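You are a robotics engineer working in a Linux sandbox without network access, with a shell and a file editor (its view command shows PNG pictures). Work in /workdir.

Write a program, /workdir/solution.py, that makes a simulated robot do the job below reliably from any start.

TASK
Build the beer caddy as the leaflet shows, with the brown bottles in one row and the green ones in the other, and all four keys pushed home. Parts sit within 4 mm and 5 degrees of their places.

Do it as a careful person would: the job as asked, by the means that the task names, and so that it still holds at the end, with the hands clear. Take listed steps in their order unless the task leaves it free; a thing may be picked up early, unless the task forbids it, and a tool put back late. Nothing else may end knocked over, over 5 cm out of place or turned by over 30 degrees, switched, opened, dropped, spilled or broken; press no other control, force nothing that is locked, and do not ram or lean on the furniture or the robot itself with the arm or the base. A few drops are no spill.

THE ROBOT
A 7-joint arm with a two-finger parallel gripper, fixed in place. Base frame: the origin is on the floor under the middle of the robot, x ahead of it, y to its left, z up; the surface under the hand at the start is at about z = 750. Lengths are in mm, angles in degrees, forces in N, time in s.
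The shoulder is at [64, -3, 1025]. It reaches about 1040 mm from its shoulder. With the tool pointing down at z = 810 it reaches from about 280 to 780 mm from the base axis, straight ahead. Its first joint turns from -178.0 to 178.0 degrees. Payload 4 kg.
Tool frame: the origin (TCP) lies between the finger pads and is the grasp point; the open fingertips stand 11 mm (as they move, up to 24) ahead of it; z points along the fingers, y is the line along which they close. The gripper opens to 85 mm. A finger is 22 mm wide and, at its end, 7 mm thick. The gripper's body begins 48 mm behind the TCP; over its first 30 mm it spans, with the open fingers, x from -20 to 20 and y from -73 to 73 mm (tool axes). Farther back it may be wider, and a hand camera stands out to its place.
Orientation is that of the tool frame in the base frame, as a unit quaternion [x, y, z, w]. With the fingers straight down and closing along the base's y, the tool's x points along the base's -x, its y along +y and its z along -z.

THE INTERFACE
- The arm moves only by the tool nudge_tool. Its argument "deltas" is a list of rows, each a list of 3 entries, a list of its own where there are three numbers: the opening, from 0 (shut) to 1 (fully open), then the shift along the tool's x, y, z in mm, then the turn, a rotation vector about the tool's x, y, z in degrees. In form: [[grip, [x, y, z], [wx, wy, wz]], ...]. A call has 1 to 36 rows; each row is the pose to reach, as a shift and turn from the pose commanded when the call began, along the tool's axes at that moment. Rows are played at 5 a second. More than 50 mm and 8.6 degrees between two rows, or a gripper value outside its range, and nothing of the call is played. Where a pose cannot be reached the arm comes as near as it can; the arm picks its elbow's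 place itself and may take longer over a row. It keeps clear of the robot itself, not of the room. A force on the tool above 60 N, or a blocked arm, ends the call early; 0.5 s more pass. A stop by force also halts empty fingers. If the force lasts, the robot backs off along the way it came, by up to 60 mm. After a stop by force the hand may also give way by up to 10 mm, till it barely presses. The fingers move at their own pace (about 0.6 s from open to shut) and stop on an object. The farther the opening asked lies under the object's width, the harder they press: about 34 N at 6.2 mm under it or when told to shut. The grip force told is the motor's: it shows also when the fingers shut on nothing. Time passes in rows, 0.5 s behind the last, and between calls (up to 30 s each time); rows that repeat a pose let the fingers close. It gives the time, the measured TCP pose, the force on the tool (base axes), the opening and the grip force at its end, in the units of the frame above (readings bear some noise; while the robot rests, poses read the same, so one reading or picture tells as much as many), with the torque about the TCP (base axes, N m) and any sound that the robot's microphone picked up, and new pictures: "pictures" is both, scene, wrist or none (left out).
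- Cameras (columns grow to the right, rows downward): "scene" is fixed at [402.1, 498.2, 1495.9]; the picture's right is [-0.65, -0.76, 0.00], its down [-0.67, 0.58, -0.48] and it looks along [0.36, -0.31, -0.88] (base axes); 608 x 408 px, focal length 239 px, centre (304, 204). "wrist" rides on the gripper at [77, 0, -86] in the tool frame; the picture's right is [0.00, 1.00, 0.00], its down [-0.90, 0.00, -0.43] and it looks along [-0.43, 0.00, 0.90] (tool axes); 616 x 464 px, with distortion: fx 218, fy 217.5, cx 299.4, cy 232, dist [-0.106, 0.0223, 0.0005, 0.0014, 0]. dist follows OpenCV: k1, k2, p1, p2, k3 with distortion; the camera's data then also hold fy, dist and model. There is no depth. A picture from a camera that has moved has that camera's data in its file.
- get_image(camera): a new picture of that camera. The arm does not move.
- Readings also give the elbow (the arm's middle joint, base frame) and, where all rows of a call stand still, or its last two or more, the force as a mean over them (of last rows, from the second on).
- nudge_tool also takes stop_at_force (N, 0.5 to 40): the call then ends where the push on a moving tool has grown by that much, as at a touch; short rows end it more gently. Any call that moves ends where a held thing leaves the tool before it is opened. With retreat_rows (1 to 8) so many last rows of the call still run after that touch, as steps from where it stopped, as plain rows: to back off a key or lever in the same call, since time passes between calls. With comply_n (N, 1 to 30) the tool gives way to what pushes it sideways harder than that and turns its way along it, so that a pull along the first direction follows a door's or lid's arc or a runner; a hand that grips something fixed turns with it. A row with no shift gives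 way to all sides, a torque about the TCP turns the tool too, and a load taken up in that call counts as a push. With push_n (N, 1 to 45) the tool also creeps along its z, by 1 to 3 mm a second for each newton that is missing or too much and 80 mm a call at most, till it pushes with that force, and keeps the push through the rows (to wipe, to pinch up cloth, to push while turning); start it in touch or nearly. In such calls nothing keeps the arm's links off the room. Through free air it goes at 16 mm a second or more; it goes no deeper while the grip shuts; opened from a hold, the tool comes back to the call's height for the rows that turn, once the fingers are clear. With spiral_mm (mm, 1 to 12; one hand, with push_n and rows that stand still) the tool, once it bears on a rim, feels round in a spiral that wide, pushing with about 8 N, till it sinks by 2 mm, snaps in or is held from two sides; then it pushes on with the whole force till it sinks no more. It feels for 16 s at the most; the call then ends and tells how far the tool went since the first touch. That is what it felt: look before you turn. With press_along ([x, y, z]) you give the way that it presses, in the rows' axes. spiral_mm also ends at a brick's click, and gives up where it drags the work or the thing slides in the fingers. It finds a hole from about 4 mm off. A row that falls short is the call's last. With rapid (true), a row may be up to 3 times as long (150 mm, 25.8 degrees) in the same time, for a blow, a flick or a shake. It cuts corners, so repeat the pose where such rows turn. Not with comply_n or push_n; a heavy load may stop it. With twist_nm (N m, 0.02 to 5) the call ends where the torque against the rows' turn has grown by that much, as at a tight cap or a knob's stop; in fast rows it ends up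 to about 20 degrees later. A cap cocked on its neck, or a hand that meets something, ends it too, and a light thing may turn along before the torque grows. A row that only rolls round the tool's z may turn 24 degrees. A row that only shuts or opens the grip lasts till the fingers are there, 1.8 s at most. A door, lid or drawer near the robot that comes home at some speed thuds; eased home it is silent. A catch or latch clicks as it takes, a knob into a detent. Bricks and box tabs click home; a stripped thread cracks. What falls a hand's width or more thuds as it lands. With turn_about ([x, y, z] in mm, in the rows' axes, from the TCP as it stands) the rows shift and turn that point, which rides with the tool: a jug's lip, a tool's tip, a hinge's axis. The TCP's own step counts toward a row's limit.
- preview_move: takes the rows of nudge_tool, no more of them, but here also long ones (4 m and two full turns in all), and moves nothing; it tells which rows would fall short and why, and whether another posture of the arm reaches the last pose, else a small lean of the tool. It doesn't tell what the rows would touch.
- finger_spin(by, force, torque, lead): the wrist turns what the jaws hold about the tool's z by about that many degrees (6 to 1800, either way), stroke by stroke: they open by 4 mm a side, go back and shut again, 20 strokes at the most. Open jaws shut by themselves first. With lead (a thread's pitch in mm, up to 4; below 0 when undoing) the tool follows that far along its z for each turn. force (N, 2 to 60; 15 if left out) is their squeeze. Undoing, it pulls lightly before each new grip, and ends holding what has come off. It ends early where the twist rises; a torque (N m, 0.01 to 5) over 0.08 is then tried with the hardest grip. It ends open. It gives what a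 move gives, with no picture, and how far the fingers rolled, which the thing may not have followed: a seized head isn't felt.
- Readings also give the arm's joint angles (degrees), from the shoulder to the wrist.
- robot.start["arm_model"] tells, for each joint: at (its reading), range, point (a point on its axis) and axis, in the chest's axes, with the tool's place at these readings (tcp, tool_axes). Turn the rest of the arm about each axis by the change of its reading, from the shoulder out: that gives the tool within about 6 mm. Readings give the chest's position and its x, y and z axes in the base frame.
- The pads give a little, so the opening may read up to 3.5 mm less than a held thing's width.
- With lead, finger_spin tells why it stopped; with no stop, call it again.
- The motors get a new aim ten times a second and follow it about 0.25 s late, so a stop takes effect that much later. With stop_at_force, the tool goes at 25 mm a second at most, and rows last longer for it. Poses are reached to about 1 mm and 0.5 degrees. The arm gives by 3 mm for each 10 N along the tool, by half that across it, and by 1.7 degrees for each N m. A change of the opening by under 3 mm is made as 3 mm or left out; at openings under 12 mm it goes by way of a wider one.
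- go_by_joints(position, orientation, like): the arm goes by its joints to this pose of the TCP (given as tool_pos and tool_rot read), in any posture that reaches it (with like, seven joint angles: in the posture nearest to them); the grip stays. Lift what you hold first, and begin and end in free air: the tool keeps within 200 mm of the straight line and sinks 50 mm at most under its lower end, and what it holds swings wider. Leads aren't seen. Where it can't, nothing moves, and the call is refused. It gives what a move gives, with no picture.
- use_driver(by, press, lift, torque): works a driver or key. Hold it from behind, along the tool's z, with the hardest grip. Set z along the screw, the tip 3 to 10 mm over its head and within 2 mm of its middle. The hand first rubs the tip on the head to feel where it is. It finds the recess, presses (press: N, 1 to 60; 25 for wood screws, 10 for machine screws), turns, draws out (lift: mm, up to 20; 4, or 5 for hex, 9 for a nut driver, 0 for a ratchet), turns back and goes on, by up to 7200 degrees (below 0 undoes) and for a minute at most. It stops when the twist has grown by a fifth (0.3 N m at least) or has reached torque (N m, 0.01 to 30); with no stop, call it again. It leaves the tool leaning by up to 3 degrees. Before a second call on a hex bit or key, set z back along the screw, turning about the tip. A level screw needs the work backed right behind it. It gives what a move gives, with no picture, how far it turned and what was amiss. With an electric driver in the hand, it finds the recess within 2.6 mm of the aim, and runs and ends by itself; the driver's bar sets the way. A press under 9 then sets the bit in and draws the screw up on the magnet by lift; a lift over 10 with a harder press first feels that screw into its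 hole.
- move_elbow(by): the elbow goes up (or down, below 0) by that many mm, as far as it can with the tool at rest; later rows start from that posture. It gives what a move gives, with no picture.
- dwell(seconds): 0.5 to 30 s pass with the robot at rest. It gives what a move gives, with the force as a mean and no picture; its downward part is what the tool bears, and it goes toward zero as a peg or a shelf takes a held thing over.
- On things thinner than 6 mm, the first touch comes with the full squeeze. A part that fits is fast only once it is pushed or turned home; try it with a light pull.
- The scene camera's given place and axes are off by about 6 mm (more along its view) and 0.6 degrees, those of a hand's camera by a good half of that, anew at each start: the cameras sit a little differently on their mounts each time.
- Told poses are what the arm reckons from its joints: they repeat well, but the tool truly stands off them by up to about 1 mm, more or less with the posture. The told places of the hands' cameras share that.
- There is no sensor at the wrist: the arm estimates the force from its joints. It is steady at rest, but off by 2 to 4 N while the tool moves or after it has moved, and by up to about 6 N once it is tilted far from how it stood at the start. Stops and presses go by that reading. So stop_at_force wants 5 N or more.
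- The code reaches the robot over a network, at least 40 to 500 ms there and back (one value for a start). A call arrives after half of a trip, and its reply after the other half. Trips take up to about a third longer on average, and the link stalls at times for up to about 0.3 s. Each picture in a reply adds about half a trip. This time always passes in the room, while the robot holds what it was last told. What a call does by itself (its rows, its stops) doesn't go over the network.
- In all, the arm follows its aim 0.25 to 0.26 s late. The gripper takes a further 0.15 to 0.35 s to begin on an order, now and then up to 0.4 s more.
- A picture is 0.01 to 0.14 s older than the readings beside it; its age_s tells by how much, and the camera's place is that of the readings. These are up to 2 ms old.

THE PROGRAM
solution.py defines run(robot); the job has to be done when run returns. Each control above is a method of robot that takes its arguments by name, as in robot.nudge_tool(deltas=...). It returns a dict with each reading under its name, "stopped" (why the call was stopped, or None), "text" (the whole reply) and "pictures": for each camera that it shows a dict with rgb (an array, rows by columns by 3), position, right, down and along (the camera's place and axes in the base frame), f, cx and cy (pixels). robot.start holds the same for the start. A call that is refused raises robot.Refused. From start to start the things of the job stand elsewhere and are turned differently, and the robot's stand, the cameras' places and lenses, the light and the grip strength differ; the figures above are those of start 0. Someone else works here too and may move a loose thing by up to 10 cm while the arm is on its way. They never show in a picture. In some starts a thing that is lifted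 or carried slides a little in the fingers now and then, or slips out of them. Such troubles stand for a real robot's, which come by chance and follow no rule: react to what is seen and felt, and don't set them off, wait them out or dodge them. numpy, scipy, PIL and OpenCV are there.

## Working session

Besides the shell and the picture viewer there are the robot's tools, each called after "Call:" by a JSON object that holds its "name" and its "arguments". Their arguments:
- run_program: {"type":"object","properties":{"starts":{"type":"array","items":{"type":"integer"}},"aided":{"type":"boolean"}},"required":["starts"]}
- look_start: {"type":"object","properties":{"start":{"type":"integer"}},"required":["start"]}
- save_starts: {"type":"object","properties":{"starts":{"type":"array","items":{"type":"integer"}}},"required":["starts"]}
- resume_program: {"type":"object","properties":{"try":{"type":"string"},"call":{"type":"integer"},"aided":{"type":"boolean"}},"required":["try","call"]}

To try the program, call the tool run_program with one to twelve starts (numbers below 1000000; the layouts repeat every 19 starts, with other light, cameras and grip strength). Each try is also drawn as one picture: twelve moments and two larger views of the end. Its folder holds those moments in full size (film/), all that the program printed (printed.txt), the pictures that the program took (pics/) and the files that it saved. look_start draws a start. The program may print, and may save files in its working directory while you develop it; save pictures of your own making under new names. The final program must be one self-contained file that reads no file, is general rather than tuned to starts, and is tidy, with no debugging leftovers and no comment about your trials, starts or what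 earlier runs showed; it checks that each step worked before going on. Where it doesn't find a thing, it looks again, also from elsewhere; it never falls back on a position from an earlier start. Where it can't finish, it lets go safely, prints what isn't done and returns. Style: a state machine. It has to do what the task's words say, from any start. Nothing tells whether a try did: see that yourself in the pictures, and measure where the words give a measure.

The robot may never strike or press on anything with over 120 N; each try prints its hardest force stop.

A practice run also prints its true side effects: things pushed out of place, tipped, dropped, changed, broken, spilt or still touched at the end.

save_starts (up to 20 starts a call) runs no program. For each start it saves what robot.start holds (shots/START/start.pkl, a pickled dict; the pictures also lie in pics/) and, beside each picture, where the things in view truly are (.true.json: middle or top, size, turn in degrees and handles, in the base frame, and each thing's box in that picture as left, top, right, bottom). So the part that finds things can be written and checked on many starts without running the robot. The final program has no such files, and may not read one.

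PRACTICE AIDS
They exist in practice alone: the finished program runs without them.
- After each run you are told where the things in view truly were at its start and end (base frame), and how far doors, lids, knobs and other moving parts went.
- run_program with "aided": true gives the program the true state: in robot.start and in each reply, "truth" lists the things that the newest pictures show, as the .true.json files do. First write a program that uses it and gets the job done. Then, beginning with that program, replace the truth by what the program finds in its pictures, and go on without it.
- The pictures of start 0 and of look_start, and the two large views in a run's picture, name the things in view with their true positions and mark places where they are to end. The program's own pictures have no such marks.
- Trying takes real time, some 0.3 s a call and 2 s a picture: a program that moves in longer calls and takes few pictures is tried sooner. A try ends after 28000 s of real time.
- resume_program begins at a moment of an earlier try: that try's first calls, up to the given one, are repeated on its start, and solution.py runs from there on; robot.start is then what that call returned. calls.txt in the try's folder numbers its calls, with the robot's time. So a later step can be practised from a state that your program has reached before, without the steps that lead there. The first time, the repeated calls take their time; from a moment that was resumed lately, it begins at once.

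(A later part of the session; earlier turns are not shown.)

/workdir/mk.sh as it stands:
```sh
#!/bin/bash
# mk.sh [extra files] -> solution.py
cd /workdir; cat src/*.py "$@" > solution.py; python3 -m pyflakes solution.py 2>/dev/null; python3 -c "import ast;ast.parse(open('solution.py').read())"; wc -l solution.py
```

Call:
{"name": "run_program", "arguments": {"starts": [98,99,100,101,102,103,104,105,106,107,108,109], "aided": false}}

```text
start 98: the program ran to its end; ended at 2131 s after 867 calls; force stops 0; side effects: none; picture: runs/037_start98/film.png
truly, at the start (base frame, mm): caddy floor middle [611.0, 6.0, 763.0], turned -172.0 degrees; caddy end middle [563.0, -405.0, 892.0], turned -96.0 degrees; caddy side middle [571.0, -317.0, 798.0], turned -6.0 degrees; short divider middle [505.0, -178.0, 788.0], turned -96.0 degrees; caddy end middle [567.0, -361.0, 892.0], turned -96.0 degrees; caddy side middle [576.0, -274.0, 798.0], turned -6.0 degrees; short divider middle [664.0, -194.0, 788.0], turned -96.0 degrees; long divider middle [580.0, -230.0, 790.0], turned -6.0 degrees; caddy handle middle [580.0, 279.0, 778.0], turned -2.0 degrees; wedge key middle [588.0, 207.0, 780.0], turned -179.0 degrees; wedge key middle [483.0, 161.0, 757.0], turned 117.0 degrees; wedge key middle [658.0, 200.0, 769.0], turned 72.0 degrees; wedge key middle [732.0, 198.0, 780.0], turned -82.0 degrees; amber ale bottle middle [478.0, 352.0, 853.0], turned -92.0 degrees; amber ale bottle middle [604.0, 338.0, 853.0], turned -96.0 degrees; amber ale bottle middle [704.0, 352.0, 853.0], turned -39.0 degrees
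truly, at the end (base frame, mm): caddy floor middle [521.0, 22.0, 763.0], turned -100.0 degrees; caddy end middle [503.0, -79.0, 884.0], turned -100.0 degrees; caddy side middle [588.0, 10.0, 825.0], turned 80.0 degrees; short divider middle [527.0, 55.0, 806.0], turned -100.0 degrees; caddy end middle [540.0, 122.0, 884.0], turned -100.0 degrees; caddy side middle [454.0, 34.0, 825.0], turned -100.0 degrees; short divider middle [516.0, -10.0, 806.0], turned -99.0 degrees; long divider middle [521.0, 22.0, 803.0], turned -100.0 degrees; caddy handle middle [521.0, 23.0, 996.0], turned 80.0 degrees; wedge key middle [500.0, -91.0, 1004.0], turned -100.0 degrees; wedge key middle [542.0, 137.0, 1004.0], turned 80.0 degrees; wedge key middle [542.0, 136.0, 776.0], turned 80.0 degrees; amber ale bottle middle [500.0, 93.0, 871.0], turned -132.0 degrees; amber ale bottle middle [477.0, -36.0, 871.0], turned -151.0 degrees; amber ale bottle middle [490.0, 26.0, 871.0], turned -49.0 degrees; pale ale bottle middle [565.0, 81.0, 871.0], turned -51.0 degrees
Trouble: the part does not go in
Trouble: the part does not go in
Trouble: the part does not go in
Trouble: the part does not go in

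start 99: the program ran to its end; ended at 1421 s after 608 calls; force stops 0; side effects: none; picture: runs/037_start99/film.png
truly, at the start (base frame, mm): caddy floor middle [527.0, -99.0, 763.0], turned 92.0 degrees; caddy end middle [481.0, -526.0, 892.0], turned -88.0 degrees; caddy side middle [479.0, -438.0, 798.0], turned 2.0 degrees; short divider middle [395.0, -308.0, 788.0], turned -88.0 degrees; caddy end middle [480.0, -482.0, 892.0], turned -88.0 degrees; caddy side middle [478.0, -394.0, 798.0], turned 2.0 degrees; short divider middle [555.0, -304.0, 788.0], turned -88.0 degrees; long divider middle [476.0, -350.0, 790.0], turned 2.0 degrees; caddy handle middle [473.0, 183.0, 778.0], turned 0.0 degrees; wedge key middle [353.0, 129.0, 782.0], turned -90.0 degrees; wedge key middle [550.0, 248.0, 780.0], turned -172.0 degrees; wedge key middle [395.0, 103.0, 780.0], turned 107.0 degrees; wedge key middle [659.0, 149.0, 772.0], turned -94.0 degrees; amber ale bottle middle [328.0, 256.0, 853.0], turned 160.0 degrees; amber ale bottle middle [473.0, 252.0, 853.0], turned -90.0 degrees; amber ale bottle middle [551.0, 110.0, 853.0], turned -54.0 degrees
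truly, at the end (base frame, mm): caddy floor middle [446.0, -102.0, 763.0], turned 90.0 degrees; caddy end middle [447.0, -204.0, 884.0], turned -90.0 degrees; caddy side middle [513.0, -101.0, 825.0], turned 91.0 degrees; caddy end middle [445.0, 1.0, 884.0], turned -90.0 degrees; caddy side middle [378.0, -102.0, 825.0], turned 90.0 degrees; caddy handle middle [446.0, -101.0, 996.0], turned 90.0 degrees; wedge key middle [445.0, 15.0, 1004.0], turned -89.0 degrees; wedge key middle [446.0, -218.0, 1004.0], turned 90.0 degrees; wedge key middle [447.0, -218.0, 776.0], turned 90.0 degrees; wedge key middle [445.0, 14.0, 776.0], turned -90.0 degrees; amber ale bottle middle [414.0, -103.0, 871.0], turned 87.0 degrees; amber ale bottle middle [413.0, -167.0, 871.0], turned -134.0 degrees; amber ale bottle middle [413.0, -37.0, 871.0], turned -84.0 degrees; pale ale bottle middle [479.0, -166.0, 871.0], turned -165.0 degrees; pale ale bottle middle [479.0, -101.0, 871.0], turned -150.0 degrees; pale ale bottle middle [479.0, -37.0, 871.0], turned 122.0 degrees

start 100: the program ran to its end; ended at 1846 s after 653 calls; force stops 0; side effects: none; picture: runs/037_start100/film.png
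truly, at the start (base frame, mm): caddy floor middle [541.0, -53.0, 763.0], turned -20.0 degrees; caddy end middle [498.0, -483.0, 892.0], turned -89.0 degrees; caddy side middle [497.0, -395.0, 798.0], turned 1.0 degrees; short divider middle [415.0, -264.0, 788.0], turned -89.0 degrees; caddy end middle [498.0, -439.0, 892.0], turned -89.0 degrees; caddy side middle [496.0, -351.0, 798.0], turned 1.0 degrees; short divider middle [575.0, -262.0, 788.0], turned -89.0 degrees; long divider middle [496.0, -307.0, 790.0], turned 1.0 degrees; caddy handle middle [480.0, 221.0, 778.0], turned 0.0 degrees; wedge key middle [556.0, 184.0, 780.0], turned 160.0 degrees; wedge key middle [481.0, 164.0, 780.0], turned 73.0 degrees; wedge key middle [281.0, 210.0, 761.0], turned 100.0 degrees; wedge key middle [669.0, 144.0, 772.0], turned 124.0 degrees; amber ale bottle middle [324.0, 297.0, 853.0], turned 171.0 degrees; amber ale bottle middle [455.0, 300.0, 853.0], turned 56.0 degrees; amber ale bottle middle [566.0, 286.0, 853.0], turned 95.0 degrees
truly, at the end (base frame, mm): caddy floor middle [446.0, -47.0, 763.0], turned -89.0 degrees; caddy end middle [448.0, -148.0, 884.0], turned -89.0 degrees; caddy side middle [514.0, -45.0, 825.0], turned 91.0 degrees; caddy end middle [443.0, 56.0, 884.0], turned -89.0 degrees; caddy side middle [378.0, -48.0, 825.0], turned 91.0 degrees; caddy handle middle [446.0, -44.0, 996.0], turned 91.0 degrees; wedge key middle [448.0, -160.0, 1004.0], turned -89.0 degrees; wedge key middle [443.0, 72.0, 1004.0], turned -89.0 degrees; wedge key middle [448.0, -163.0, 776.0], turned 91.0 degrees; amber ale bottle middle [413.0, -47.0, 871.0], turned 112.0 degrees; amber ale bottle middle [413.0, -111.0, 871.0], turned 0.0 degrees;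 amber ale bottle middle [411.0, 19.0, 871.0], turned 66.0 degrees; pale ale bottle middle [482.0, -110.0, 871.0], turned -146.0 degrees; pale ale bottle middle [477.0, 20.0, 871.0], turned -165.0 degrees; pale ale bottle middle [480.0, -47.0, 871.0], turned -138.0 degrees

start 101: the program ran to its end; ended at 1554 s after 613 calls; force stops 0; side effects: none; picture: runs/037_start101/film.png
truly, at the start (base frame, mm): caddy floor middle [416.0, -146.0, 763.0], turned 29.0 degrees; caddy end middle [506.0, -536.0, 892.0], turned -89.0 degrees; caddy side middle [504.0, -448.0, 798.0], turned 1.0 degrees; short divider middle [421.0, -318.0, 788.0], turned -89.0 degrees; caddy end middle [505.0, -492.0, 892.0], turned -89.0 degrees; caddy side middle [503.0, -404.0, 798.0], turned 1.0 degrees; short divider middle [581.0, -314.0, 788.0], turned -89.0 degrees; long divider middle [502.0, -360.0, 790.0], turned 1.0 degrees; caddy handle middle [480.0, 171.0, 778.0], turned 0.0 degrees; wedge key middle [351.0, 84.0, 772.0], turned 0.0 degrees; wedge key middle [426.0, 247.0, 780.0], turned 154.0 degrees; wedge key middle [469.0, 91.0, 780.0], turned -31.0 degrees; wedge key middle [662.0, 175.0, 772.0], turned 98.0 degrees; amber ale bottle middle [375.0, 240.0, 853.0], turned -90.0 degrees; amber ale bottle middle [480.0, 240.0, 853.0], turned -90.0 degrees; amber ale bottle middle [615.0, 239.0, 853.0], turned 176.0 degrees
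truly, at the end (base frame, mm): caddy floor middle [470.0, -104.0, 763.0], turned 90.0 degrees; caddy end middle [470.0, -206.0, 884.0], turned -90.0 degrees; caddy side middle [538.0, -104.0, 825.0], turned 90.0 degrees; caddy end middle [471.0, -2.0, 884.0], turned -90.0 degrees; caddy side middle [403.0, -103.0, 825.0], turned 90.0 degrees; caddy handle middle [470.0, -103.0, 996.0], turned 90.0 degrees; wedge key middle [471.0, 13.0, 1004.0], turned 89.0 degrees; wedge key middle [470.0, -219.0, 1004.0], turned 90.0 degrees; wedge key middle [470.0, -220.0, 776.0], turned 90.0 degrees; wedge key middle [471.0, 12.0, 776.0], turned -90.0 degrees; amber ale bottle middle [437.0, -168.0, 871.0], turned -157.0 degrees; amber ale bottle middle [438.0, -39.0, 871.0], turned -136.0 degrees; amber ale bottle middle [439.0, -104.0, 871.0], turned 146.0 degrees; pale ale bottle middle [504.0, -171.0, 871.0], turned -165.0 degrees; pale ale bottle middle [503.0, -43.0, 871.0], turned 142.0 degrees; pale ale bottle middle [505.0, -105.0, 871.0], turned 144.0 degrees

start 102: the program ran to its end; ended at 1957 s after 747 calls; force stops 0; side effects: none; picture: runs/037_start102/film.png
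truly, at the start (base frame, mm): caddy floor middle [591.0, -41.0, 763.0], turned 17.0 degrees; caddy end middle [517.0, -470.0, 892.0], turned -91.0 degrees; caddy side middle [519.0, -382.0, 798.0], turned -1.0 degrees; short divider middle [442.0, -248.0, 788.0], turned -91.0 degrees; caddy end middle [518.0, -426.0, 892.0], turned -91.0 degrees; caddy side middle [520.0, -338.0, 798.0], turned -1.0 degrees; short divider middle [602.0, -252.0, 788.0], turned -91.0 degrees; long divider middle [521.0, -294.0, 790.0], turned -1.0 degrees; caddy handle middle [530.0, 221.0, 778.0], turned 0.0 degrees; wedge key middle [361.0, 299.0, 772.0], turned -136.0 degrees; wedge key middle [373.0, 107.0, 757.0], turned 77.0 degrees; wedge key middle [605.0, 131.0, 762.0], turned 57.0 degrees; wedge key middle [708.0, 169.0, 772.0], turned -81.0 degrees; amber ale bottle middle [425.0, 290.0, 853.0], turned -90.0 degrees; amber ale bottle middle [450.0, 156.0, 853.0], turned -142.0 degrees; amber ale bottle middle [635.0, 290.0, 853.0], turned -90.0 degrees
truly, at the end (base frame, mm): caddy floor middle [498.0, -41.0, 763.0], turned -90.0 degrees; caddy end middle [498.0, 61.0, 884.0], turned -90.0 degrees; caddy side middle [430.0, -41.0, 825.0], turned 90.0 degrees; short divider middle [497.0, -9.0, 806.0], turned -90.0 degrees; caddy end middle [498.0, -143.0, 884.0], turned -90.0 degrees; caddy side middle [566.0, -41.0, 825.0], turned 90.0 degrees; short divider middle [498.0, -75.0, 806.0], turned -90.0 degrees; long divider middle [498.0, -42.0, 803.0], turned 90.0 degrees; caddy handle middle [498.0, -41.0, 996.0], turned 90.0 degrees; wedge key middle [497.0, 74.0, 776.0], turned 90.0 degrees; wedge key middle [499.0, -157.0, 1004.0], turned 90.0 degrees; wedge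 key middle [498.0, 75.0, 1004.0], turned -90.0 degrees; wedge key middle [497.0, -157.0, 776.0], turned -90.0 degrees; amber ale bottle middle [531.0, 24.0, 871.0], turned -120.0 degrees; amber ale bottle middle [532.0, -106.0, 871.0], turned -167.0 degrees; amber ale bottle middle [531.0, -41.0, 871.0], turned -135.0 degrees
Trouble: there is no free way
Trouble: there is no free way

start 103: the program ran to its end; ended at 1590 s after 661 calls; force stops 0; side effects: none; picture: runs/037_start103/film.png
truly, at the start (base frame, mm): caddy floor middle [537.0, -16.0, 763.0], turned 177.0 degrees; caddy end middle [489.0, -462.0, 892.0], turned -95.0 degrees; caddy side middle [497.0, -374.0, 798.0], turned -5.0 degrees; short divider middle [430.0, -235.0, 788.0], turned -95.0 degrees; caddy end middle [493.0, -418.0, 892.0], turned -95.0 degrees; caddy side middle [502.0, -330.0, 798.0], turned -5.0 degrees; short divider middle [589.0, -250.0, 788.0], turned -95.0 degrees; long divider middle [506.0, -287.0, 790.0], turned -5.0 degrees; caddy handle middle [480.0, 221.0, 778.0], turned 0.0 degrees; wedge key middle [598.0, 132.0, 762.0], turned -90.0 degrees; wedge key middle [564.0, 158.0, 769.0], turned -74.0 degrees; wedge key middle [281.0, 128.0, 757.0], turned 22.0 degrees; wedge key middle [649.0, 117.0, 772.0], turned -50.0 degrees; amber ale bottle middle [336.0, 297.0, 853.0], turned -79.0 degrees; amber ale bottle middle [489.0, 302.0, 853.0], turned 103.0 degrees; amber ale bottle middle [585.0, 290.0, 853.0], turned -90.0 degrees
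truly, at the end (base frame, mm): caddy floor middle [472.0, -40.0, 763.0], turned 89.0 degrees; caddy end middle [470.0, -142.0, 884.0], turned -91.0 degrees; caddy side middle [540.0, -42.0, 825.0], turned 89.0 degrees; caddy end middle [475.0, 61.0, 884.0], turned -91.0 degrees; caddy side middle [405.0, -39.0, 825.0], turned 89.0 degrees; short divider middle [474.0, -7.0, 806.0], turned -91.0 degrees; long divider middle [473.0, -40.0, 803.0], turned -91.0 degrees; caddy handle middle [473.0, -41.0, 996.0], turned 89.0 degrees; wedge key middle [469.0, -157.0, 1004.0], turned -92.0 degrees; wedge key middle [469.0, -156.0, 776.0], turned 88.0 degrees; wedge key middle [476.0, 74.0, 1004.0], turned -91.0 degrees; wedge key middle [475.0, 76.0, 776.0], turned -91.0 degrees; amber ale bottle middle [437.0, -104.0, 871.0], turned -140.0 degrees; amber ale bottle middle [439.0, -39.0, 871.0], turned 57.0 degrees; amber ale bottle middle [440.0, 26.0, 871.0], turned -121.0 degrees; pale ale bottle middle [504.0, -104.0, 871.0], turned -151.0 degrees

start 104: the program ran to its end; ended at 2004 s after 725 calls; force stops 0; side effects: none; picture: runs/037_start104/film.png
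truly, at the start (base frame, mm): caddy floor middle [519.0, 65.0, 763.0], turned 152.0 degrees; caddy end middle [496.0, -386.0, 892.0], turned -89.0 degrees; caddy side middle [494.0, -298.0, 798.0], turned 1.0 degrees; short divider middle [411.0, -168.0, 788.0], turned -89.0 degrees; caddy end middle [495.0, -342.0, 892.0], turned -89.0 degrees; caddy side middle [493.0, -254.0, 798.0], turned 1.0 degrees; short divider middle [571.0, -164.0, 788.0], turned -89.0 degrees; long divider middle [492.0, -210.0, 790.0], turned 1.0 degrees; caddy handle middle [479.0, 315.0, 778.0], turned 0.0 degrees; wedge key middle [517.0, 239.0, 782.0], turned -139.0 degrees; wedge key middle [554.0, 247.0, 780.0], turned 1.0 degrees; wedge key middle [651.0, 395.0, 772.0], turned -54.0 degrees; wedge key middle [690.0, 316.0, 772.0], turned 50.0 degrees; amber ale bottle middle [350.0, 395.0, 853.0], turned 100.0 degrees; amber ale bottle middle [460.0, 392.0, 853.0], turned -154.0 degrees; amber ale bottle middle [584.0, 384.0, 853.0], turned -90.0 degrees
truly, at the end (base frame, mm): caddy floor middle [446.0, 43.0, 763.0], turned 90.0 degrees; caddy end middle [446.0, -59.0, 884.0], turned -90.0 degrees; caddy side middle [378.0, 43.0, 825.0], turned 90.0 degrees; caddy end middle [446.0, 145.0, 884.0], turned -90.0 degrees; caddy side middle [514.0, 43.0, 825.0], turned 90.0 degrees; short divider middle [446.0, 76.0, 806.0], turned -91.0 degrees; caddy handle middle [446.0, 41.0, 996.0], turned -90.0 degrees; wedge key middle [446.0, -73.0, 776.0], turned 90.0 degrees; wedge key middle [446.0, -75.0, 1004.0], turned -89.0 degrees; wedge key middle [446.0, 156.0, 1004.0], turned 90.0 degrees; amber ale bottle middle [412.0, -22.0, 871.0], turned 44.0 degrees; amber ale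 bottle middle [413.0, 110.0, 871.0], turned 172.0 degrees; amber ale bottle middle [413.0, 44.0, 871.0], turned -120.0 degrees; pale ale bottle middle [478.0, 107.0, 871.0], turned 43.0 degrees; pale ale bottle middle [479.0, -22.0, 871.0], turned -147.0 degrees; pale ale bottle middle [480.0, 40.0, 871.0], turned 114.0 degrees
Trouble: the arm was stopped on its way
Trouble: the hand touched something

start 105: the program ran to its end; ended at 1671 s after 668 calls; force stops 0; side effects: none; picture: runs/037_start105/film.png
truly, at the start (base frame, mm): caddy floor middle [372.0, -136.0, 763.0], turned 3.0 degrees; caddy end middle [409.0, -520.0, 892.0], turned -103.0 degrees; caddy side middle [428.0, -434.0, 798.0], turned -13.0 degrees; short divider middle [379.0, -287.0, 788.0], turned -103.0 degrees; caddy end middle [418.0, -477.0, 892.0], turned -103.0 degrees; caddy side middle [438.0, -391.0, 798.0], turned -13.0 degrees; short divider middle [535.0, -323.0, 788.0], turned -103.0 degrees; long divider middle [447.0, -348.0, 790.0], turned -13.0 degrees; caddy handle middle [430.0, 171.0, 778.0], turned 0.0 degrees; wedge key middle [429.0, 97.0, 780.0], turned 159.0 degrees; wedge key middle [257.0, 244.0, 772.0], turned 3.0 degrees; wedge key middle [507.0, 129.0, 780.0], turned 129.0 degrees; wedge key middle [628.0, 131.0, 772.0], turned -153.0 degrees; amber ale bottle middle [325.0, 240.0, 853.0], turned -90.0 degrees; amber ale bottle middle [430.0, 240.0, 853.0], turned -90.0 degrees; amber ale bottle middle [555.0, 235.0, 853.0], turned -94.0 degrees
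truly, at the end (base frame, mm): caddy floor middle [521.0, -106.0, 763.0], turned 90.0 degrees; caddy end middle [522.0, -208.0, 884.0], turned -90.0 degrees; caddy side middle [589.0, -105.0, 825.0], turned 90.0 degrees; short divider middle [522.0, -139.0, 806.0], turned -90.0 degrees; caddy end middle [521.0, -3.0, 884.0], turned -90.0 degrees; caddy side middle [454.0, -106.0, 825.0], turned 90.0 degrees; short divider middle [522.0, -72.0, 806.0], turned -90.0 degrees; caddy handle middle [521.0, -106.0, 996.0], turned 90.0 degrees; wedge key middle [520.0, 11.0, 776.0], turned 90.0 degrees; wedge key middle [522.0, -222.0, 776.0], turned 91.0 degrees; wedge key middle [521.0, 10.0, 1004.0], turned -89.0 degrees; wedge key middle [522.0, -222.0, 1004.0], turned 90.0 degrees; amber ale bottle middle [488.0, -39.0, 871.0], turned -131.0 degrees; amber ale bottle middle [489.0, -105.0, 871.0], turned -142.0 degrees; amber ale bottle middle [489.0, -171.0, 871.0], turned -139.0 degrees; pale ale bottle middle [554.0, -105.0, 871.0], turned 150.0 degrees
Trouble: the hand touched something
Trouble: the arm was stopped on its way

start 106: the program ran to its end; ended at 1944 s after 695 calls; force stops 0; side effects: none; picture: runs/037_start106/film.png
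truly, at the start (base frame, mm): caddy floor middle [490.0, -80.0, 763.0], turned 5.0 degrees; caddy end middle [501.0, -520.0, 892.0], turned -87.0 degrees; caddy side middle [496.0, -432.0, 798.0], turned 3.0 degrees; short divider middle [409.0, -304.0, 788.0], turned -87.0 degrees; caddy end middle [499.0, -476.0, 892.0], turned -87.0 degrees; caddy side middle [494.0, -388.0, 798.0], turned 3.0 degrees; short divider middle [569.0, -295.0, 788.0], turned -87.0 degrees; long divider middle [492.0, -344.0, 790.0], turned 3.0 degrees; caddy handle middle [480.0, 171.0, 778.0], turned 0.0 degrees; wedge key middle [280.0, 254.0, 757.0], turned -20.0 degrees; wedge key middle [440.0, 117.0, 782.0], turned -90.0 degrees; wedge key middle [313.0, 158.0, 772.0], turned 91.0 degrees; wedge key middle [668.0, 184.0, 772.0], turned -152.0 degrees; amber ale bottle middle [560.0, 99.0, 853.0], turned 47.0 degrees; amber ale bottle middle [464.0, 239.0, 853.0], turned 127.0 degrees; amber ale bottle middle [585.0, 240.0, 853.0], turned -90.0 degrees
truly, at the end (base frame, mm): caddy floor middle [422.0, -90.0, 763.0], turned -89.0 degrees; caddy end middle [421.0, 12.0, 884.0], turned -89.0 degrees; caddy side middle [354.0, -90.0, 825.0], turned 91.0 degrees; caddy end middle [423.0, -192.0, 884.0], turned -89.0 degrees; caddy side middle [489.0, -89.0, 825.0], turned 91.0 degrees; long divider middle [422.0, -90.0, 803.0], turned 91.0 degrees; caddy handle middle [422.0, -89.0, 996.0], turned 90.0 degrees; wedge key middle [421.0, 26.0, 1004.0], turned -90.0 degrees; wedge key middle [423.0, -205.0, 1004.0], turned 90.0 degrees; wedge key middle [423.0, -206.0, 776.0], turned 91.0 degrees; wedge key middle [421.0, 26.0, 776.0], turned -89.0 degrees; amber ale bottle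 middle [455.0, -24.0, 871.0], turned 33.0 degrees; amber ale bottle middle [455.0, -154.0, 871.0], turned 83.0 degrees; amber ale bottle middle [455.0, -89.0, 871.0], turned -119.0 degrees; pale ale bottle middle [390.0, -156.0, 871.0], turned 89.0 degrees; pale ale bottle middle [387.0, -24.0, 871.0], turned -27.0 degrees
Trouble: the arm was stopped on its way
Trouble: the arm was stopped on its way
Trouble: the arm was stopped on its way

start 107: the program ran to its end; ended at 1342 s after 387 calls; force stops 0; side effects: none; picture: runs/037_start107/film.png
truly, at the start (base frame, mm): caddy floor middle [575.0, -36.0, 763.0], turned 1.0 degrees; caddy end middle [515.0, -487.0, 892.0], turned -90.0 degrees; caddy side middle [515.0, -399.0, 798.0], turned 0.0 degrees; short divider middle [435.0, -267.0, 788.0], turned -90.0 degrees; caddy end middle [515.0, -443.0, 892.0], turned -90.0 degrees; caddy side middle [515.0, -355.0, 798.0], turned 0.0 degrees; short divider middle [595.0, -267.0, 788.0], turned -90.0 degrees; long divider middle [515.0, -311.0, 790.0], turned 0.0 degrees; caddy handle middle [512.0, 226.0, 778.0], turned -5.0 degrees; wedge key middle [505.0, 173.0, 780.0], turned -122.0 degrees; wedge key middle [417.0, 114.0, 757.0], turned 44.0 degrees; wedge key middle [604.0, 179.0, 780.0], turned -62.0 degrees; wedge key middle [747.0, 141.0, 772.0], turned 140.0 degrees; amber ale bottle middle [397.0, 299.0, 853.0], turned 28.0 degrees; amber ale bottle middle [517.0, 295.0, 853.0], turned -95.0 degrees; amber ale bottle middle [634.0, 281.0, 853.0], turned -35.0 degrees
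truly, at the end (base frame, mm): caddy floor middle [494.0, -53.0, 763.0], turned 80.0 degrees; caddy end middle [515.0, -624.0, 768.0], turned 90.0 degrees; caddy side middle [515.0, -399.0, 798.0], turned 0.0 degrees; short divider middle [435.0, -267.0, 788.0], turned -90.0 degrees; caddy end middle [511.0, 48.0, 884.0], turned -99.0 degrees; caddy side middle [515.0, -355.0, 798.0], turned 0.0 degrees; short divider middle [595.0, -267.0, 788.0], turned -90.0 degrees; long divider middle [515.0, -311.0, 790.0], turned 0.0 degrees; caddy handle middle [512.0, 226.0, 778.0], turned -5.0 degrees; wedge key middle [505.0, 173.0, 780.0], turned -122.0 degrees; wedge key middle [417.0, 114.0, 757.0], turned 44.0 degrees; wedge key middle [604.0, 179.0, 780.0], turned -62.0 degrees; wedge key middle [747.0, 141.0, 772.0], turned 140.0 degrees; amber ale bottle middle [397.0, 299.0, 853.0], turned 28.0 degrees; amber ale bottle middle [517.0, 295.0, 853.0], turned -95.0 degrees; amber ale bottle middle [634.0, 281.0, 853.0], turned -35.0 degrees
Trouble: the arm was stopped on its way
Trouble: there is no way to go on with the end
Trouble: there is no way to go on with the end
Trouble: there is no way to go on with the end
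Trouble: there is no way to go on with the end
Trouble: there is no way to go on with the end
Trouble: there is no way to go on with the end
Trouble: there is no way to go on with the end
Trouble: there is no way to go on with the end
Trouble: there is no way to go on with the end
Trouble: there is no way to go on with the end
Trouble: there is no way to go on with the end
Not done: end, floor key, floor key, side, side, long divider, short divider, short divider, brown bottle, brown bottle, brown bottle, green bottle, green bottle, green bottle, handle into one end, handle into the other end, handle key, handle key

start 108: the program ran to its end; ended at 1743 s after 729 calls; force stops 0; side effects: none; picture: runs/037_start108/film.png
truly, at the start (base frame, mm): caddy floor middle [552.0, 49.0, 763.0], turned 16.0 degrees; caddy end middle [544.0, -333.0, 892.0], turned -85.0 degrees; caddy side middle [537.0, -245.0, 798.0], turned 5.0 degrees; short divider middle [446.0, -120.0, 788.0], turned -85.0 degrees; caddy end middle [540.0, -289.0, 892.0], turned -85.0 degrees; caddy side middle [533.0, -202.0, 798.0], turned 5.0 degrees; short divider middle [605.0, -107.0, 788.0], turned -85.0 degrees; long divider middle [529.0, -158.0, 790.0], turned 5.0 degrees; caddy handle middle [526.0, 360.0, 778.0], turned -5.0 degrees; wedge key middle [498.0, 294.0, 782.0], turned -128.0 degrees; wedge key middle [360.0, 441.0, 772.0], turned -80.0 degrees; wedge key middle [352.0, 316.0, 763.0], turned -9.0 degrees; wedge key middle [747.0, 288.0, 772.0], turned -14.0 degrees; amber ale bottle middle [418.0, 453.0, 853.0], turned -15.0 degrees; amber ale bottle middle [532.0, 428.0, 853.0], turned -95.0 degrees; amber ale bottle middle [622.0, 430.0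, 853.0], turned 127.0 degrees
truly, at the end (base frame, mm): caddy floor middle [445.0, 96.0, 763.0], turned 91.0 degrees; caddy end middle [446.0, -5.0, 884.0], turned -89.0 degrees; caddy side middle [377.0, 95.0, 825.0], turned 91.0 degrees; short divider middle [446.0, 63.0, 806.0], turned -89.0 degrees; caddy end middle [443.0, 199.0, 884.0], turned -89.0 degrees; caddy side middle [512.0, 97.0, 825.0], turned 91.0 degrees; short divider middle [445.0, 130.0, 806.0], turned -89.0 degrees; caddy handle middle [444.0, 97.0, 996.0], turned 91.0 degrees; wedge key middle [446.0, -19.0, 1004.0], turned 91.0 degrees; wedge key middle [443.0, 213.0, 1004.0], turned -89.0 degrees; wedge key middle [443.0, 212.0, 776.0], turned -89.0 degrees; amber ale bottle middle [410.0, 160.0, 871.0], turned -44.0 degrees; amber ale bottle middle [412.0, 30.0, 871.0], turned -134.0 degrees; amber ale bottle middle [411.0, 95.0, 871.0], turned 112.0 degrees; pale ale bottle middle [477.0, 161.0, 871.0], turned -124.0 degrees; pale ale bottle middle [478.0, 32.0, 871.0], turned -110.0 degrees
Trouble: the side has slid too far in the fingers
Trouble: the hand touched something
Trouble: the part is stuck

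start 109: the program ran to its end; ended at 2623 s after 1011 calls; force stops 0; side effects: none; picture: runs/037_start109/film.png
truly, at the start (base frame, mm): caddy floor middle [548.0, 17.0, 763.0], turned 92.0 degrees; caddy end middle [566.0, -422.0, 892.0], turned -85.0 degrees; caddy side middle [559.0, -334.0, 798.0], turned 5.0 degrees; short divider middle [469.0, -209.0, 788.0], turned -85.0 degrees; caddy end middle [562.0, -378.0, 892.0], turned -85.0 degrees; caddy side middle [555.0, -290.0, 798.0], turned 5.0 degrees; short divider middle [628.0, -196.0, 788.0], turned -85.0 degrees; long divider middle [552.0, -247.0, 790.0], turned 5.0 degrees; caddy handle middle [530.0, 271.0, 778.0], turned 0.0 degrees; wedge key middle [400.0, 175.0, 762.0], turned 6.0 degrees; wedge key middle [451.0, 200.0, 780.0], turned -137.0 degrees; wedge key middle [532.0, 208.0, 780.0], turned -170.0 degrees; wedge key middle [717.0, 221.0, 757.0], turned -22.0 degrees; amber ale bottle middle [385.0, 355.0, 853.0], turned 81.0 degrees; amber ale bottle middle [530.0, 340.0, 853.0], turned -90.0 degrees; amber ale bottle middle [635.0, 340.0, 853.0], turned -90.0 degrees
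truly, at the end (base frame, mm): caddy floor middle [523.0, 0.0, 763.0], turned 89.0 degrees; caddy end middle [522.0, -103.0, 884.0], turned -91.0 degrees; caddy side middle [591.0, -1.0, 825.0], turned 89.0 degrees; short divider middle [523.0, -33.0, 806.0], turned -90.0 degrees; caddy end middle [524.0, 102.0, 884.0], turned -91.0 degrees; caddy side middle [455.0, 0.0, 825.0], turned 89.0 degrees; short divider middle [524.0, 32.0, 806.0], turned -91.0 degrees; long divider middle [523.0, 0.0, 803.0], turned 89.0 degrees; caddy handle middle [524.0, -1.0, 996.0], turned -91.0 degrees; wedge key middle [525.0, 116.0, 1004.0], turned 90.0 degrees; wedge key middle [521.0, -117.0, 776.0], turned 89.0 degrees; wedge key middle [779.0, 192.0, 757.0], turned 18.0 degrees; amber ale bottle middle [488.0, -65.0, 871.0], turned 16.0 degrees; amber ale bottle middle [490.0, 67.0, 871.0], turned -121.0 degrees; amber ale bottle middle [489.0, 1.0, 871.0], turned -124.0 degrees; pale ale bottle middle [558.0, 65.0, 871.0], turned -136.0 degrees
Trouble: the part is stuck
Trouble: the part is stuck
Trouble: the hand touched something
Trouble: the key is not where it was
Trouble: there is no way to go on with the handle key
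Trouble: there is no way to go on with the handle key
Trouble: there is no way to go on with the handle key
Trouble: there is no way to go on with the handle key
Trouble: there is no way to go on with the handle key
Trouble: there is no way to go on with the handle key
Trouble: there is no way to go on with the handle key
Trouble: there is no way to go on with the handle key
Trouble: there is no way to go on with the handle key
Trouble: there is no way to go on with the handle key
Trouble: there is no way to go on with the handle key
Not done: handle key
```

```bash
cd /workdir; ls runs | tail -13; cat runs/037_start107/calls.txt | sed -n 70,100p | cut -c1-200; ls runs/037_start107/pics | wc -l
```

```text
036_start97
037_start100
037_start101
037_start102
037_start103
037_start104
037_start105
037_start106
037_start107
037_start108
037_start109
037_start98
037_start99
70 188.4 s nudge_tool
71 188.7 s get_image
72 191.0 s nudge_tool
73 191.2 s get_image
74 193.5 s nudge_tool
75 193.8 s get_image
76 196.1 s nudge_tool
77 199.0 s nudge_tool
78 199.3 s get_image
79 204.8 s nudge_tool
80 209.0 s nudge_tool
81 209.2 s get_image
82 210.7 s nudge_tool
83 213.7 s nudge_tool
84 215.1 s nudge_tool
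85 215.4 s get_image
86 218.9 s nudge_tool
87 220.8 s nudge_tool
88 222.2 s nudge_tool
89 223.9 s nudge_tool
90 226.8 s nudge_tool
91 227.0 s get_image
92 230.1 s nudge_tool
93 230.3 s get_image
94 233.5 s nudge_tool
95 233.8 s get_image
96 236.0 s nudge_tool
97 236.3 s get_image
98 239.9 s nudge_tool
99 240.2 s get_image
100 243.1 s nudge_tool
306
```

View /workdir/runs/037_start107/film.png

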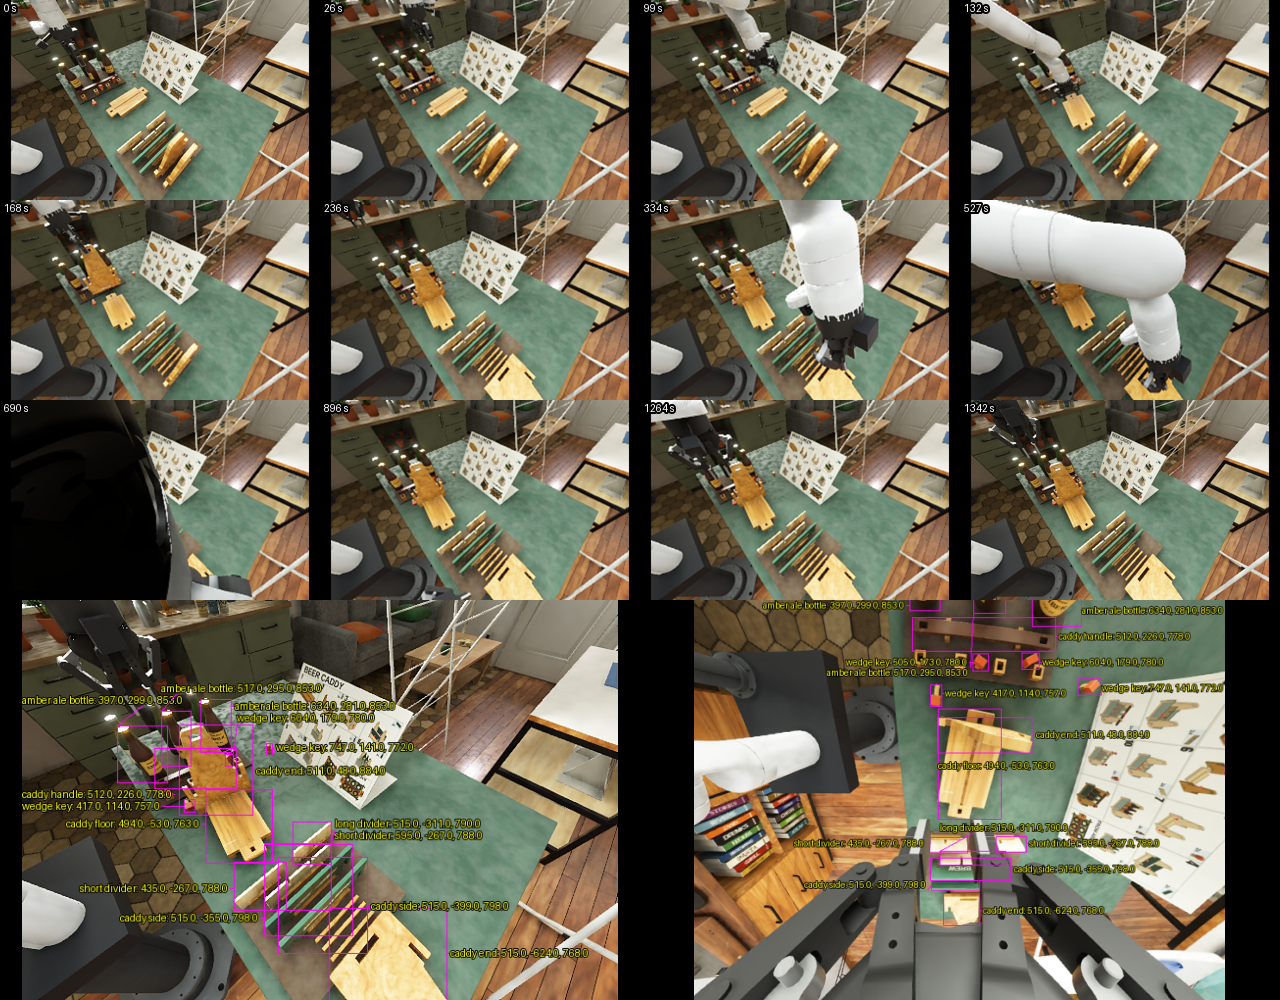

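View /workdir/runs/037_start109/film.png

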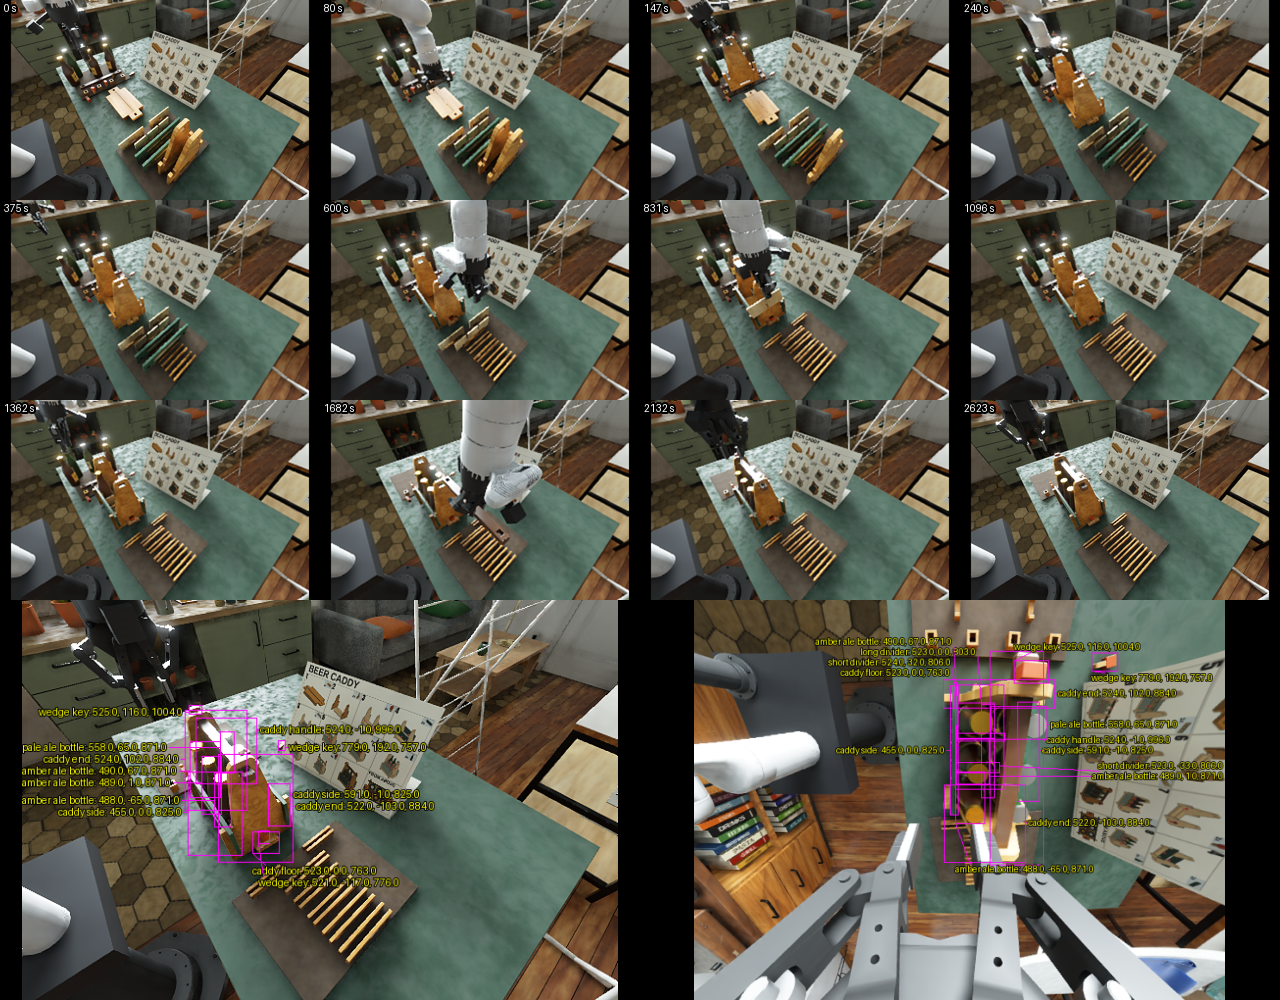

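```bash
cd /workdir && cat mkd.sh rs.sh; ./mkd.sh; sed -n 55,70p runs/037_start107/calls.txt; cat mont.py
```

```text
#!/bin/bash
# mkd.sh [STOP job] [resume pickle] -> dev solution.py
cd /workdir; ./mk.sh dbg.py
[ -n "$1" ] && echo "STOP = $1" >> solution.py
[ -n "$2" ] && echo "RESUME = '$(base64 -w0 $2)'" >> solution.py
true
#!/bin/bash
# rs.sh RUN[.start] CALL_STATE STOP : build for resume
cd /workdir; r=${1/./_start}; [[ $1 == *.* ]] || r="$1_*"; ./mkd.sh ${3:-None} $(ls runs/$r/st/$2*.pkl | head -1)
2922 solution.py
55 159.8 s nudge_tool
56 160.1 s get_image
57 168.2 s nudge_tool
58 168.6 s get_image
59 172.4 s nudge_tool
60 172.7 s get_image
61 174.6 s nudge_tool
62 176.6 s nudge_tool
63 177.8 s nudge_tool
64 178.9 s nudge_tool
65 181.7 s nudge_tool
66 183.3 s nudge_tool
67 183.6 s get_image
68 185.9 s nudge_tool
69 186.2 s get_image
70 188.4 s nudge_tool
import sys,cv2,numpy as np
# mont.py out scale cols l,t,r,b files...
out=sys.argv[1]; s=float(sys.argv[2]); cols=int(sys.argv[3]); l,t,r,b=map(int,sys.argv[4].split(','))
ims=[]
for f in sys.argv[5:]:
    im=cv2.resize(cv2.imread(f)[t:b,l:r],None,fx=s,fy=s,interpolation=cv2.INTER_CUBIC if s>1 else cv2.INTER_AREA)
    cv2.putText(im,f.split('/')[-1][:-4],(3,14),0,.5,(255,0,255),1); ims.append(im)
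H=max(i.shape[0] for i in ims); W=max(i.shape[1] for i in ims)
ims=[cv2.copyMakeBorder(i,0,H-i.shape[0],0,W-i.shape[1],0) for i in ims]
while len(ims)%cols: ims.append(ims[0]*0)
cv2.imwrite(out,np.vstack([np.hstack(ims[j:j+cols]) for j in range(0,len(ims),cols)]))
```

Call:
{"name": "run_program", "arguments": {"starts": [107,109], "aided": true}}

```text
start 107: the program ran to its end; ended at 1732 s after 657 calls; force stops 0; side effects: none; picture: runs/038_start107/film.png
truly, at the start (base frame, mm): caddy floor middle [575.0, -36.0, 763.0], turned 1.0 degrees; caddy end middle [515.0, -487.0, 892.0], turned -90.0 degrees; caddy side middle [515.0, -399.0, 798.0], turned 0.0 degrees; short divider middle [435.0, -267.0, 788.0], turned -90.0 degrees; caddy end middle [515.0, -443.0, 892.0], turned -90.0 degrees; caddy side middle [515.0, -355.0, 798.0], turned 0.0 degrees; short divider middle [595.0, -267.0, 788.0], turned -90.0 degrees; long divider middle [515.0, -311.0, 790.0], turned 0.0 degrees; caddy handle middle [512.0, 226.0, 778.0], turned -5.0 degrees; wedge key middle [505.0, 173.0, 780.0], turned -122.0 degrees; wedge key middle [417.0, 114.0, 757.0], turned 44.0 degrees; wedge key middle [604.0, 179.0, 780.0], turned -62.0 degrees; wedge key middle [747.0, 141.0, 772.0], turned 140.0 degrees; amber ale bottle middle [397.0, 299.0, 853.0], turned 28.0 degrees; amber ale bottle middle [517.0, 295.0, 853.0], turned -95.0 degrees; amber ale bottle middle [634.0, 281.0, 853.0], turned -35.0 degrees
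truly, at the end (base frame, mm): caddy floor middle [496.0, -50.0, 763.0], turned 81.0 degrees; caddy end middle [479.0, -150.0, 884.0], turned -99.0 degrees; caddy side middle [562.0, -60.0, 825.0], turned 81.0 degrees; short divider middle [491.0, -82.0, 806.0], turned -99.0 degrees; caddy end middle [512.0, 51.0, 884.0], turned -99.0 degrees; caddy side middle [429.0, -39.0, 825.0], turned 81.0 degrees; short divider middle [501.0, -17.0, 806.0], turned -99.0 degrees; long divider middle [496.0, -50.0, 803.0], turned 81.0 degrees; caddy handle middle [496.0, -50.0, 996.0], turned -99.0 degrees; wedge key middle [514.0, 65.0, 776.0], turned -100.0 degrees; wedge key middle [477.0, -164.0, 1004.0], turned 80.0 degrees; wedge key middle [514.0, 65.0, 1004.0], turned -99.0 degrees; wedge key middle [477.0, -164.0, 776.0], turned 81.0 degrees; amber ale bottle middle [453.0, -110.0, 871.0], turned -27.0 degrees; amber ale bottle middle [472.0, 20.0, 871.0], turned -134.0 degrees; amber ale bottle middle [464.0, -44.0, 871.0], turned -59.0 degrees
END job 19 calls 657 t 1732 real 1750

start 109: the program ran to its end; ended at 2100 s after 814 calls; force stops 0; side effects: caddy key3 on the floor; picture: runs/038_start109/film.png
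truly, at the start (base frame, mm): caddy floor middle [548.0, 17.0, 763.0], turned 92.0 degrees; caddy end middle [566.0, -422.0, 892.0], turned -85.0 degrees; caddy side middle [559.0, -334.0, 798.0], turned 5.0 degrees; short divider middle [469.0, -209.0, 788.0], turned -85.0 degrees; caddy end middle [562.0, -378.0, 892.0], turned -85.0 degrees; caddy side middle [555.0, -290.0, 798.0], turned 5.0 degrees; short divider middle [628.0, -196.0, 788.0], turned -85.0 degrees; long divider middle [552.0, -247.0, 790.0], turned 5.0 degrees; caddy handle middle [530.0, 271.0, 778.0], turned 0.0 degrees; wedge key middle [400.0, 175.0, 762.0], turned 6.0 degrees; wedge key middle [451.0, 200.0, 780.0], turned -137.0 degrees; wedge key middle [532.0, 208.0, 780.0], turned -170.0 degrees; wedge key middle [717.0, 221.0, 757.0], turned -22.0 degrees; amber ale bottle middle [385.0, 355.0, 853.0], turned 81.0 degrees; amber ale bottle middle [530.0, 340.0, 853.0], turned -90.0 degrees; amber ale bottle middle [635.0, 340.0, 853.0], turned -90.0 degrees
truly, at the end (base frame, mm): caddy floor middle [521.0, 2.0, 763.0], turned 89.0 degrees; caddy end middle [521.0, -100.0, 884.0], turned -91.0 degrees; caddy side middle [589.0, 1.0, 825.0], turned 89.0 degrees; short divider middle [522.0, -31.0, 806.0], turned -91.0 degrees; caddy end middle [522.0, 104.0, 884.0], turned -91.0 degrees; caddy side middle [454.0, 3.0, 825.0], turned 89.0 degrees; short divider middle [522.0, 35.0, 806.0], turned -91.0 degrees; long divider middle [522.0, 3.0, 803.0], turned 89.0 degrees; caddy handle middle [522.0, 4.0, 996.0], turned -91.0 degrees; wedge key middle [523.0, 120.0, 1004.0], turned -90.0 degrees; wedge key middle [520.0, -114.0, 776.0], turned 90.0 degrees; amber ale bottle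 middle [488.0, -62.0, 871.0], turned 20.0 degrees; amber ale bottle middle [488.0, 69.0, 871.0], turned -121.0 degrees; amber ale bottle middle [488.0, 4.0, 871.0], turned -121.0 degrees; pale ale bottle middle [556.0, 69.0, 871.0], turned -136.0 degrees; pale ale bottle middle [554.0, -62.0, 871.0], turned -151.0 degrees
Trouble: the arm was stopped on its way
Trouble: there is no way to go on with the handle key
Trouble: there is no way to go on with the handle key
Trouble: there is no way to go on with the handle key
Trouble: there is no way to go on with the handle key
Trouble: there is no way to go on with the handle key
Trouble: there is no way to go on with the handle key
Trouble: there is no way to go on with the handle key
Trouble: there is no way to go on with the handle key
Trouble: there is no way to go on with the handle key
Trouble: the key is not where it was
Trouble: there is no way to go on with the handle key
Not done: handle key
END job 18 calls 814 t 2100 real 2469
```

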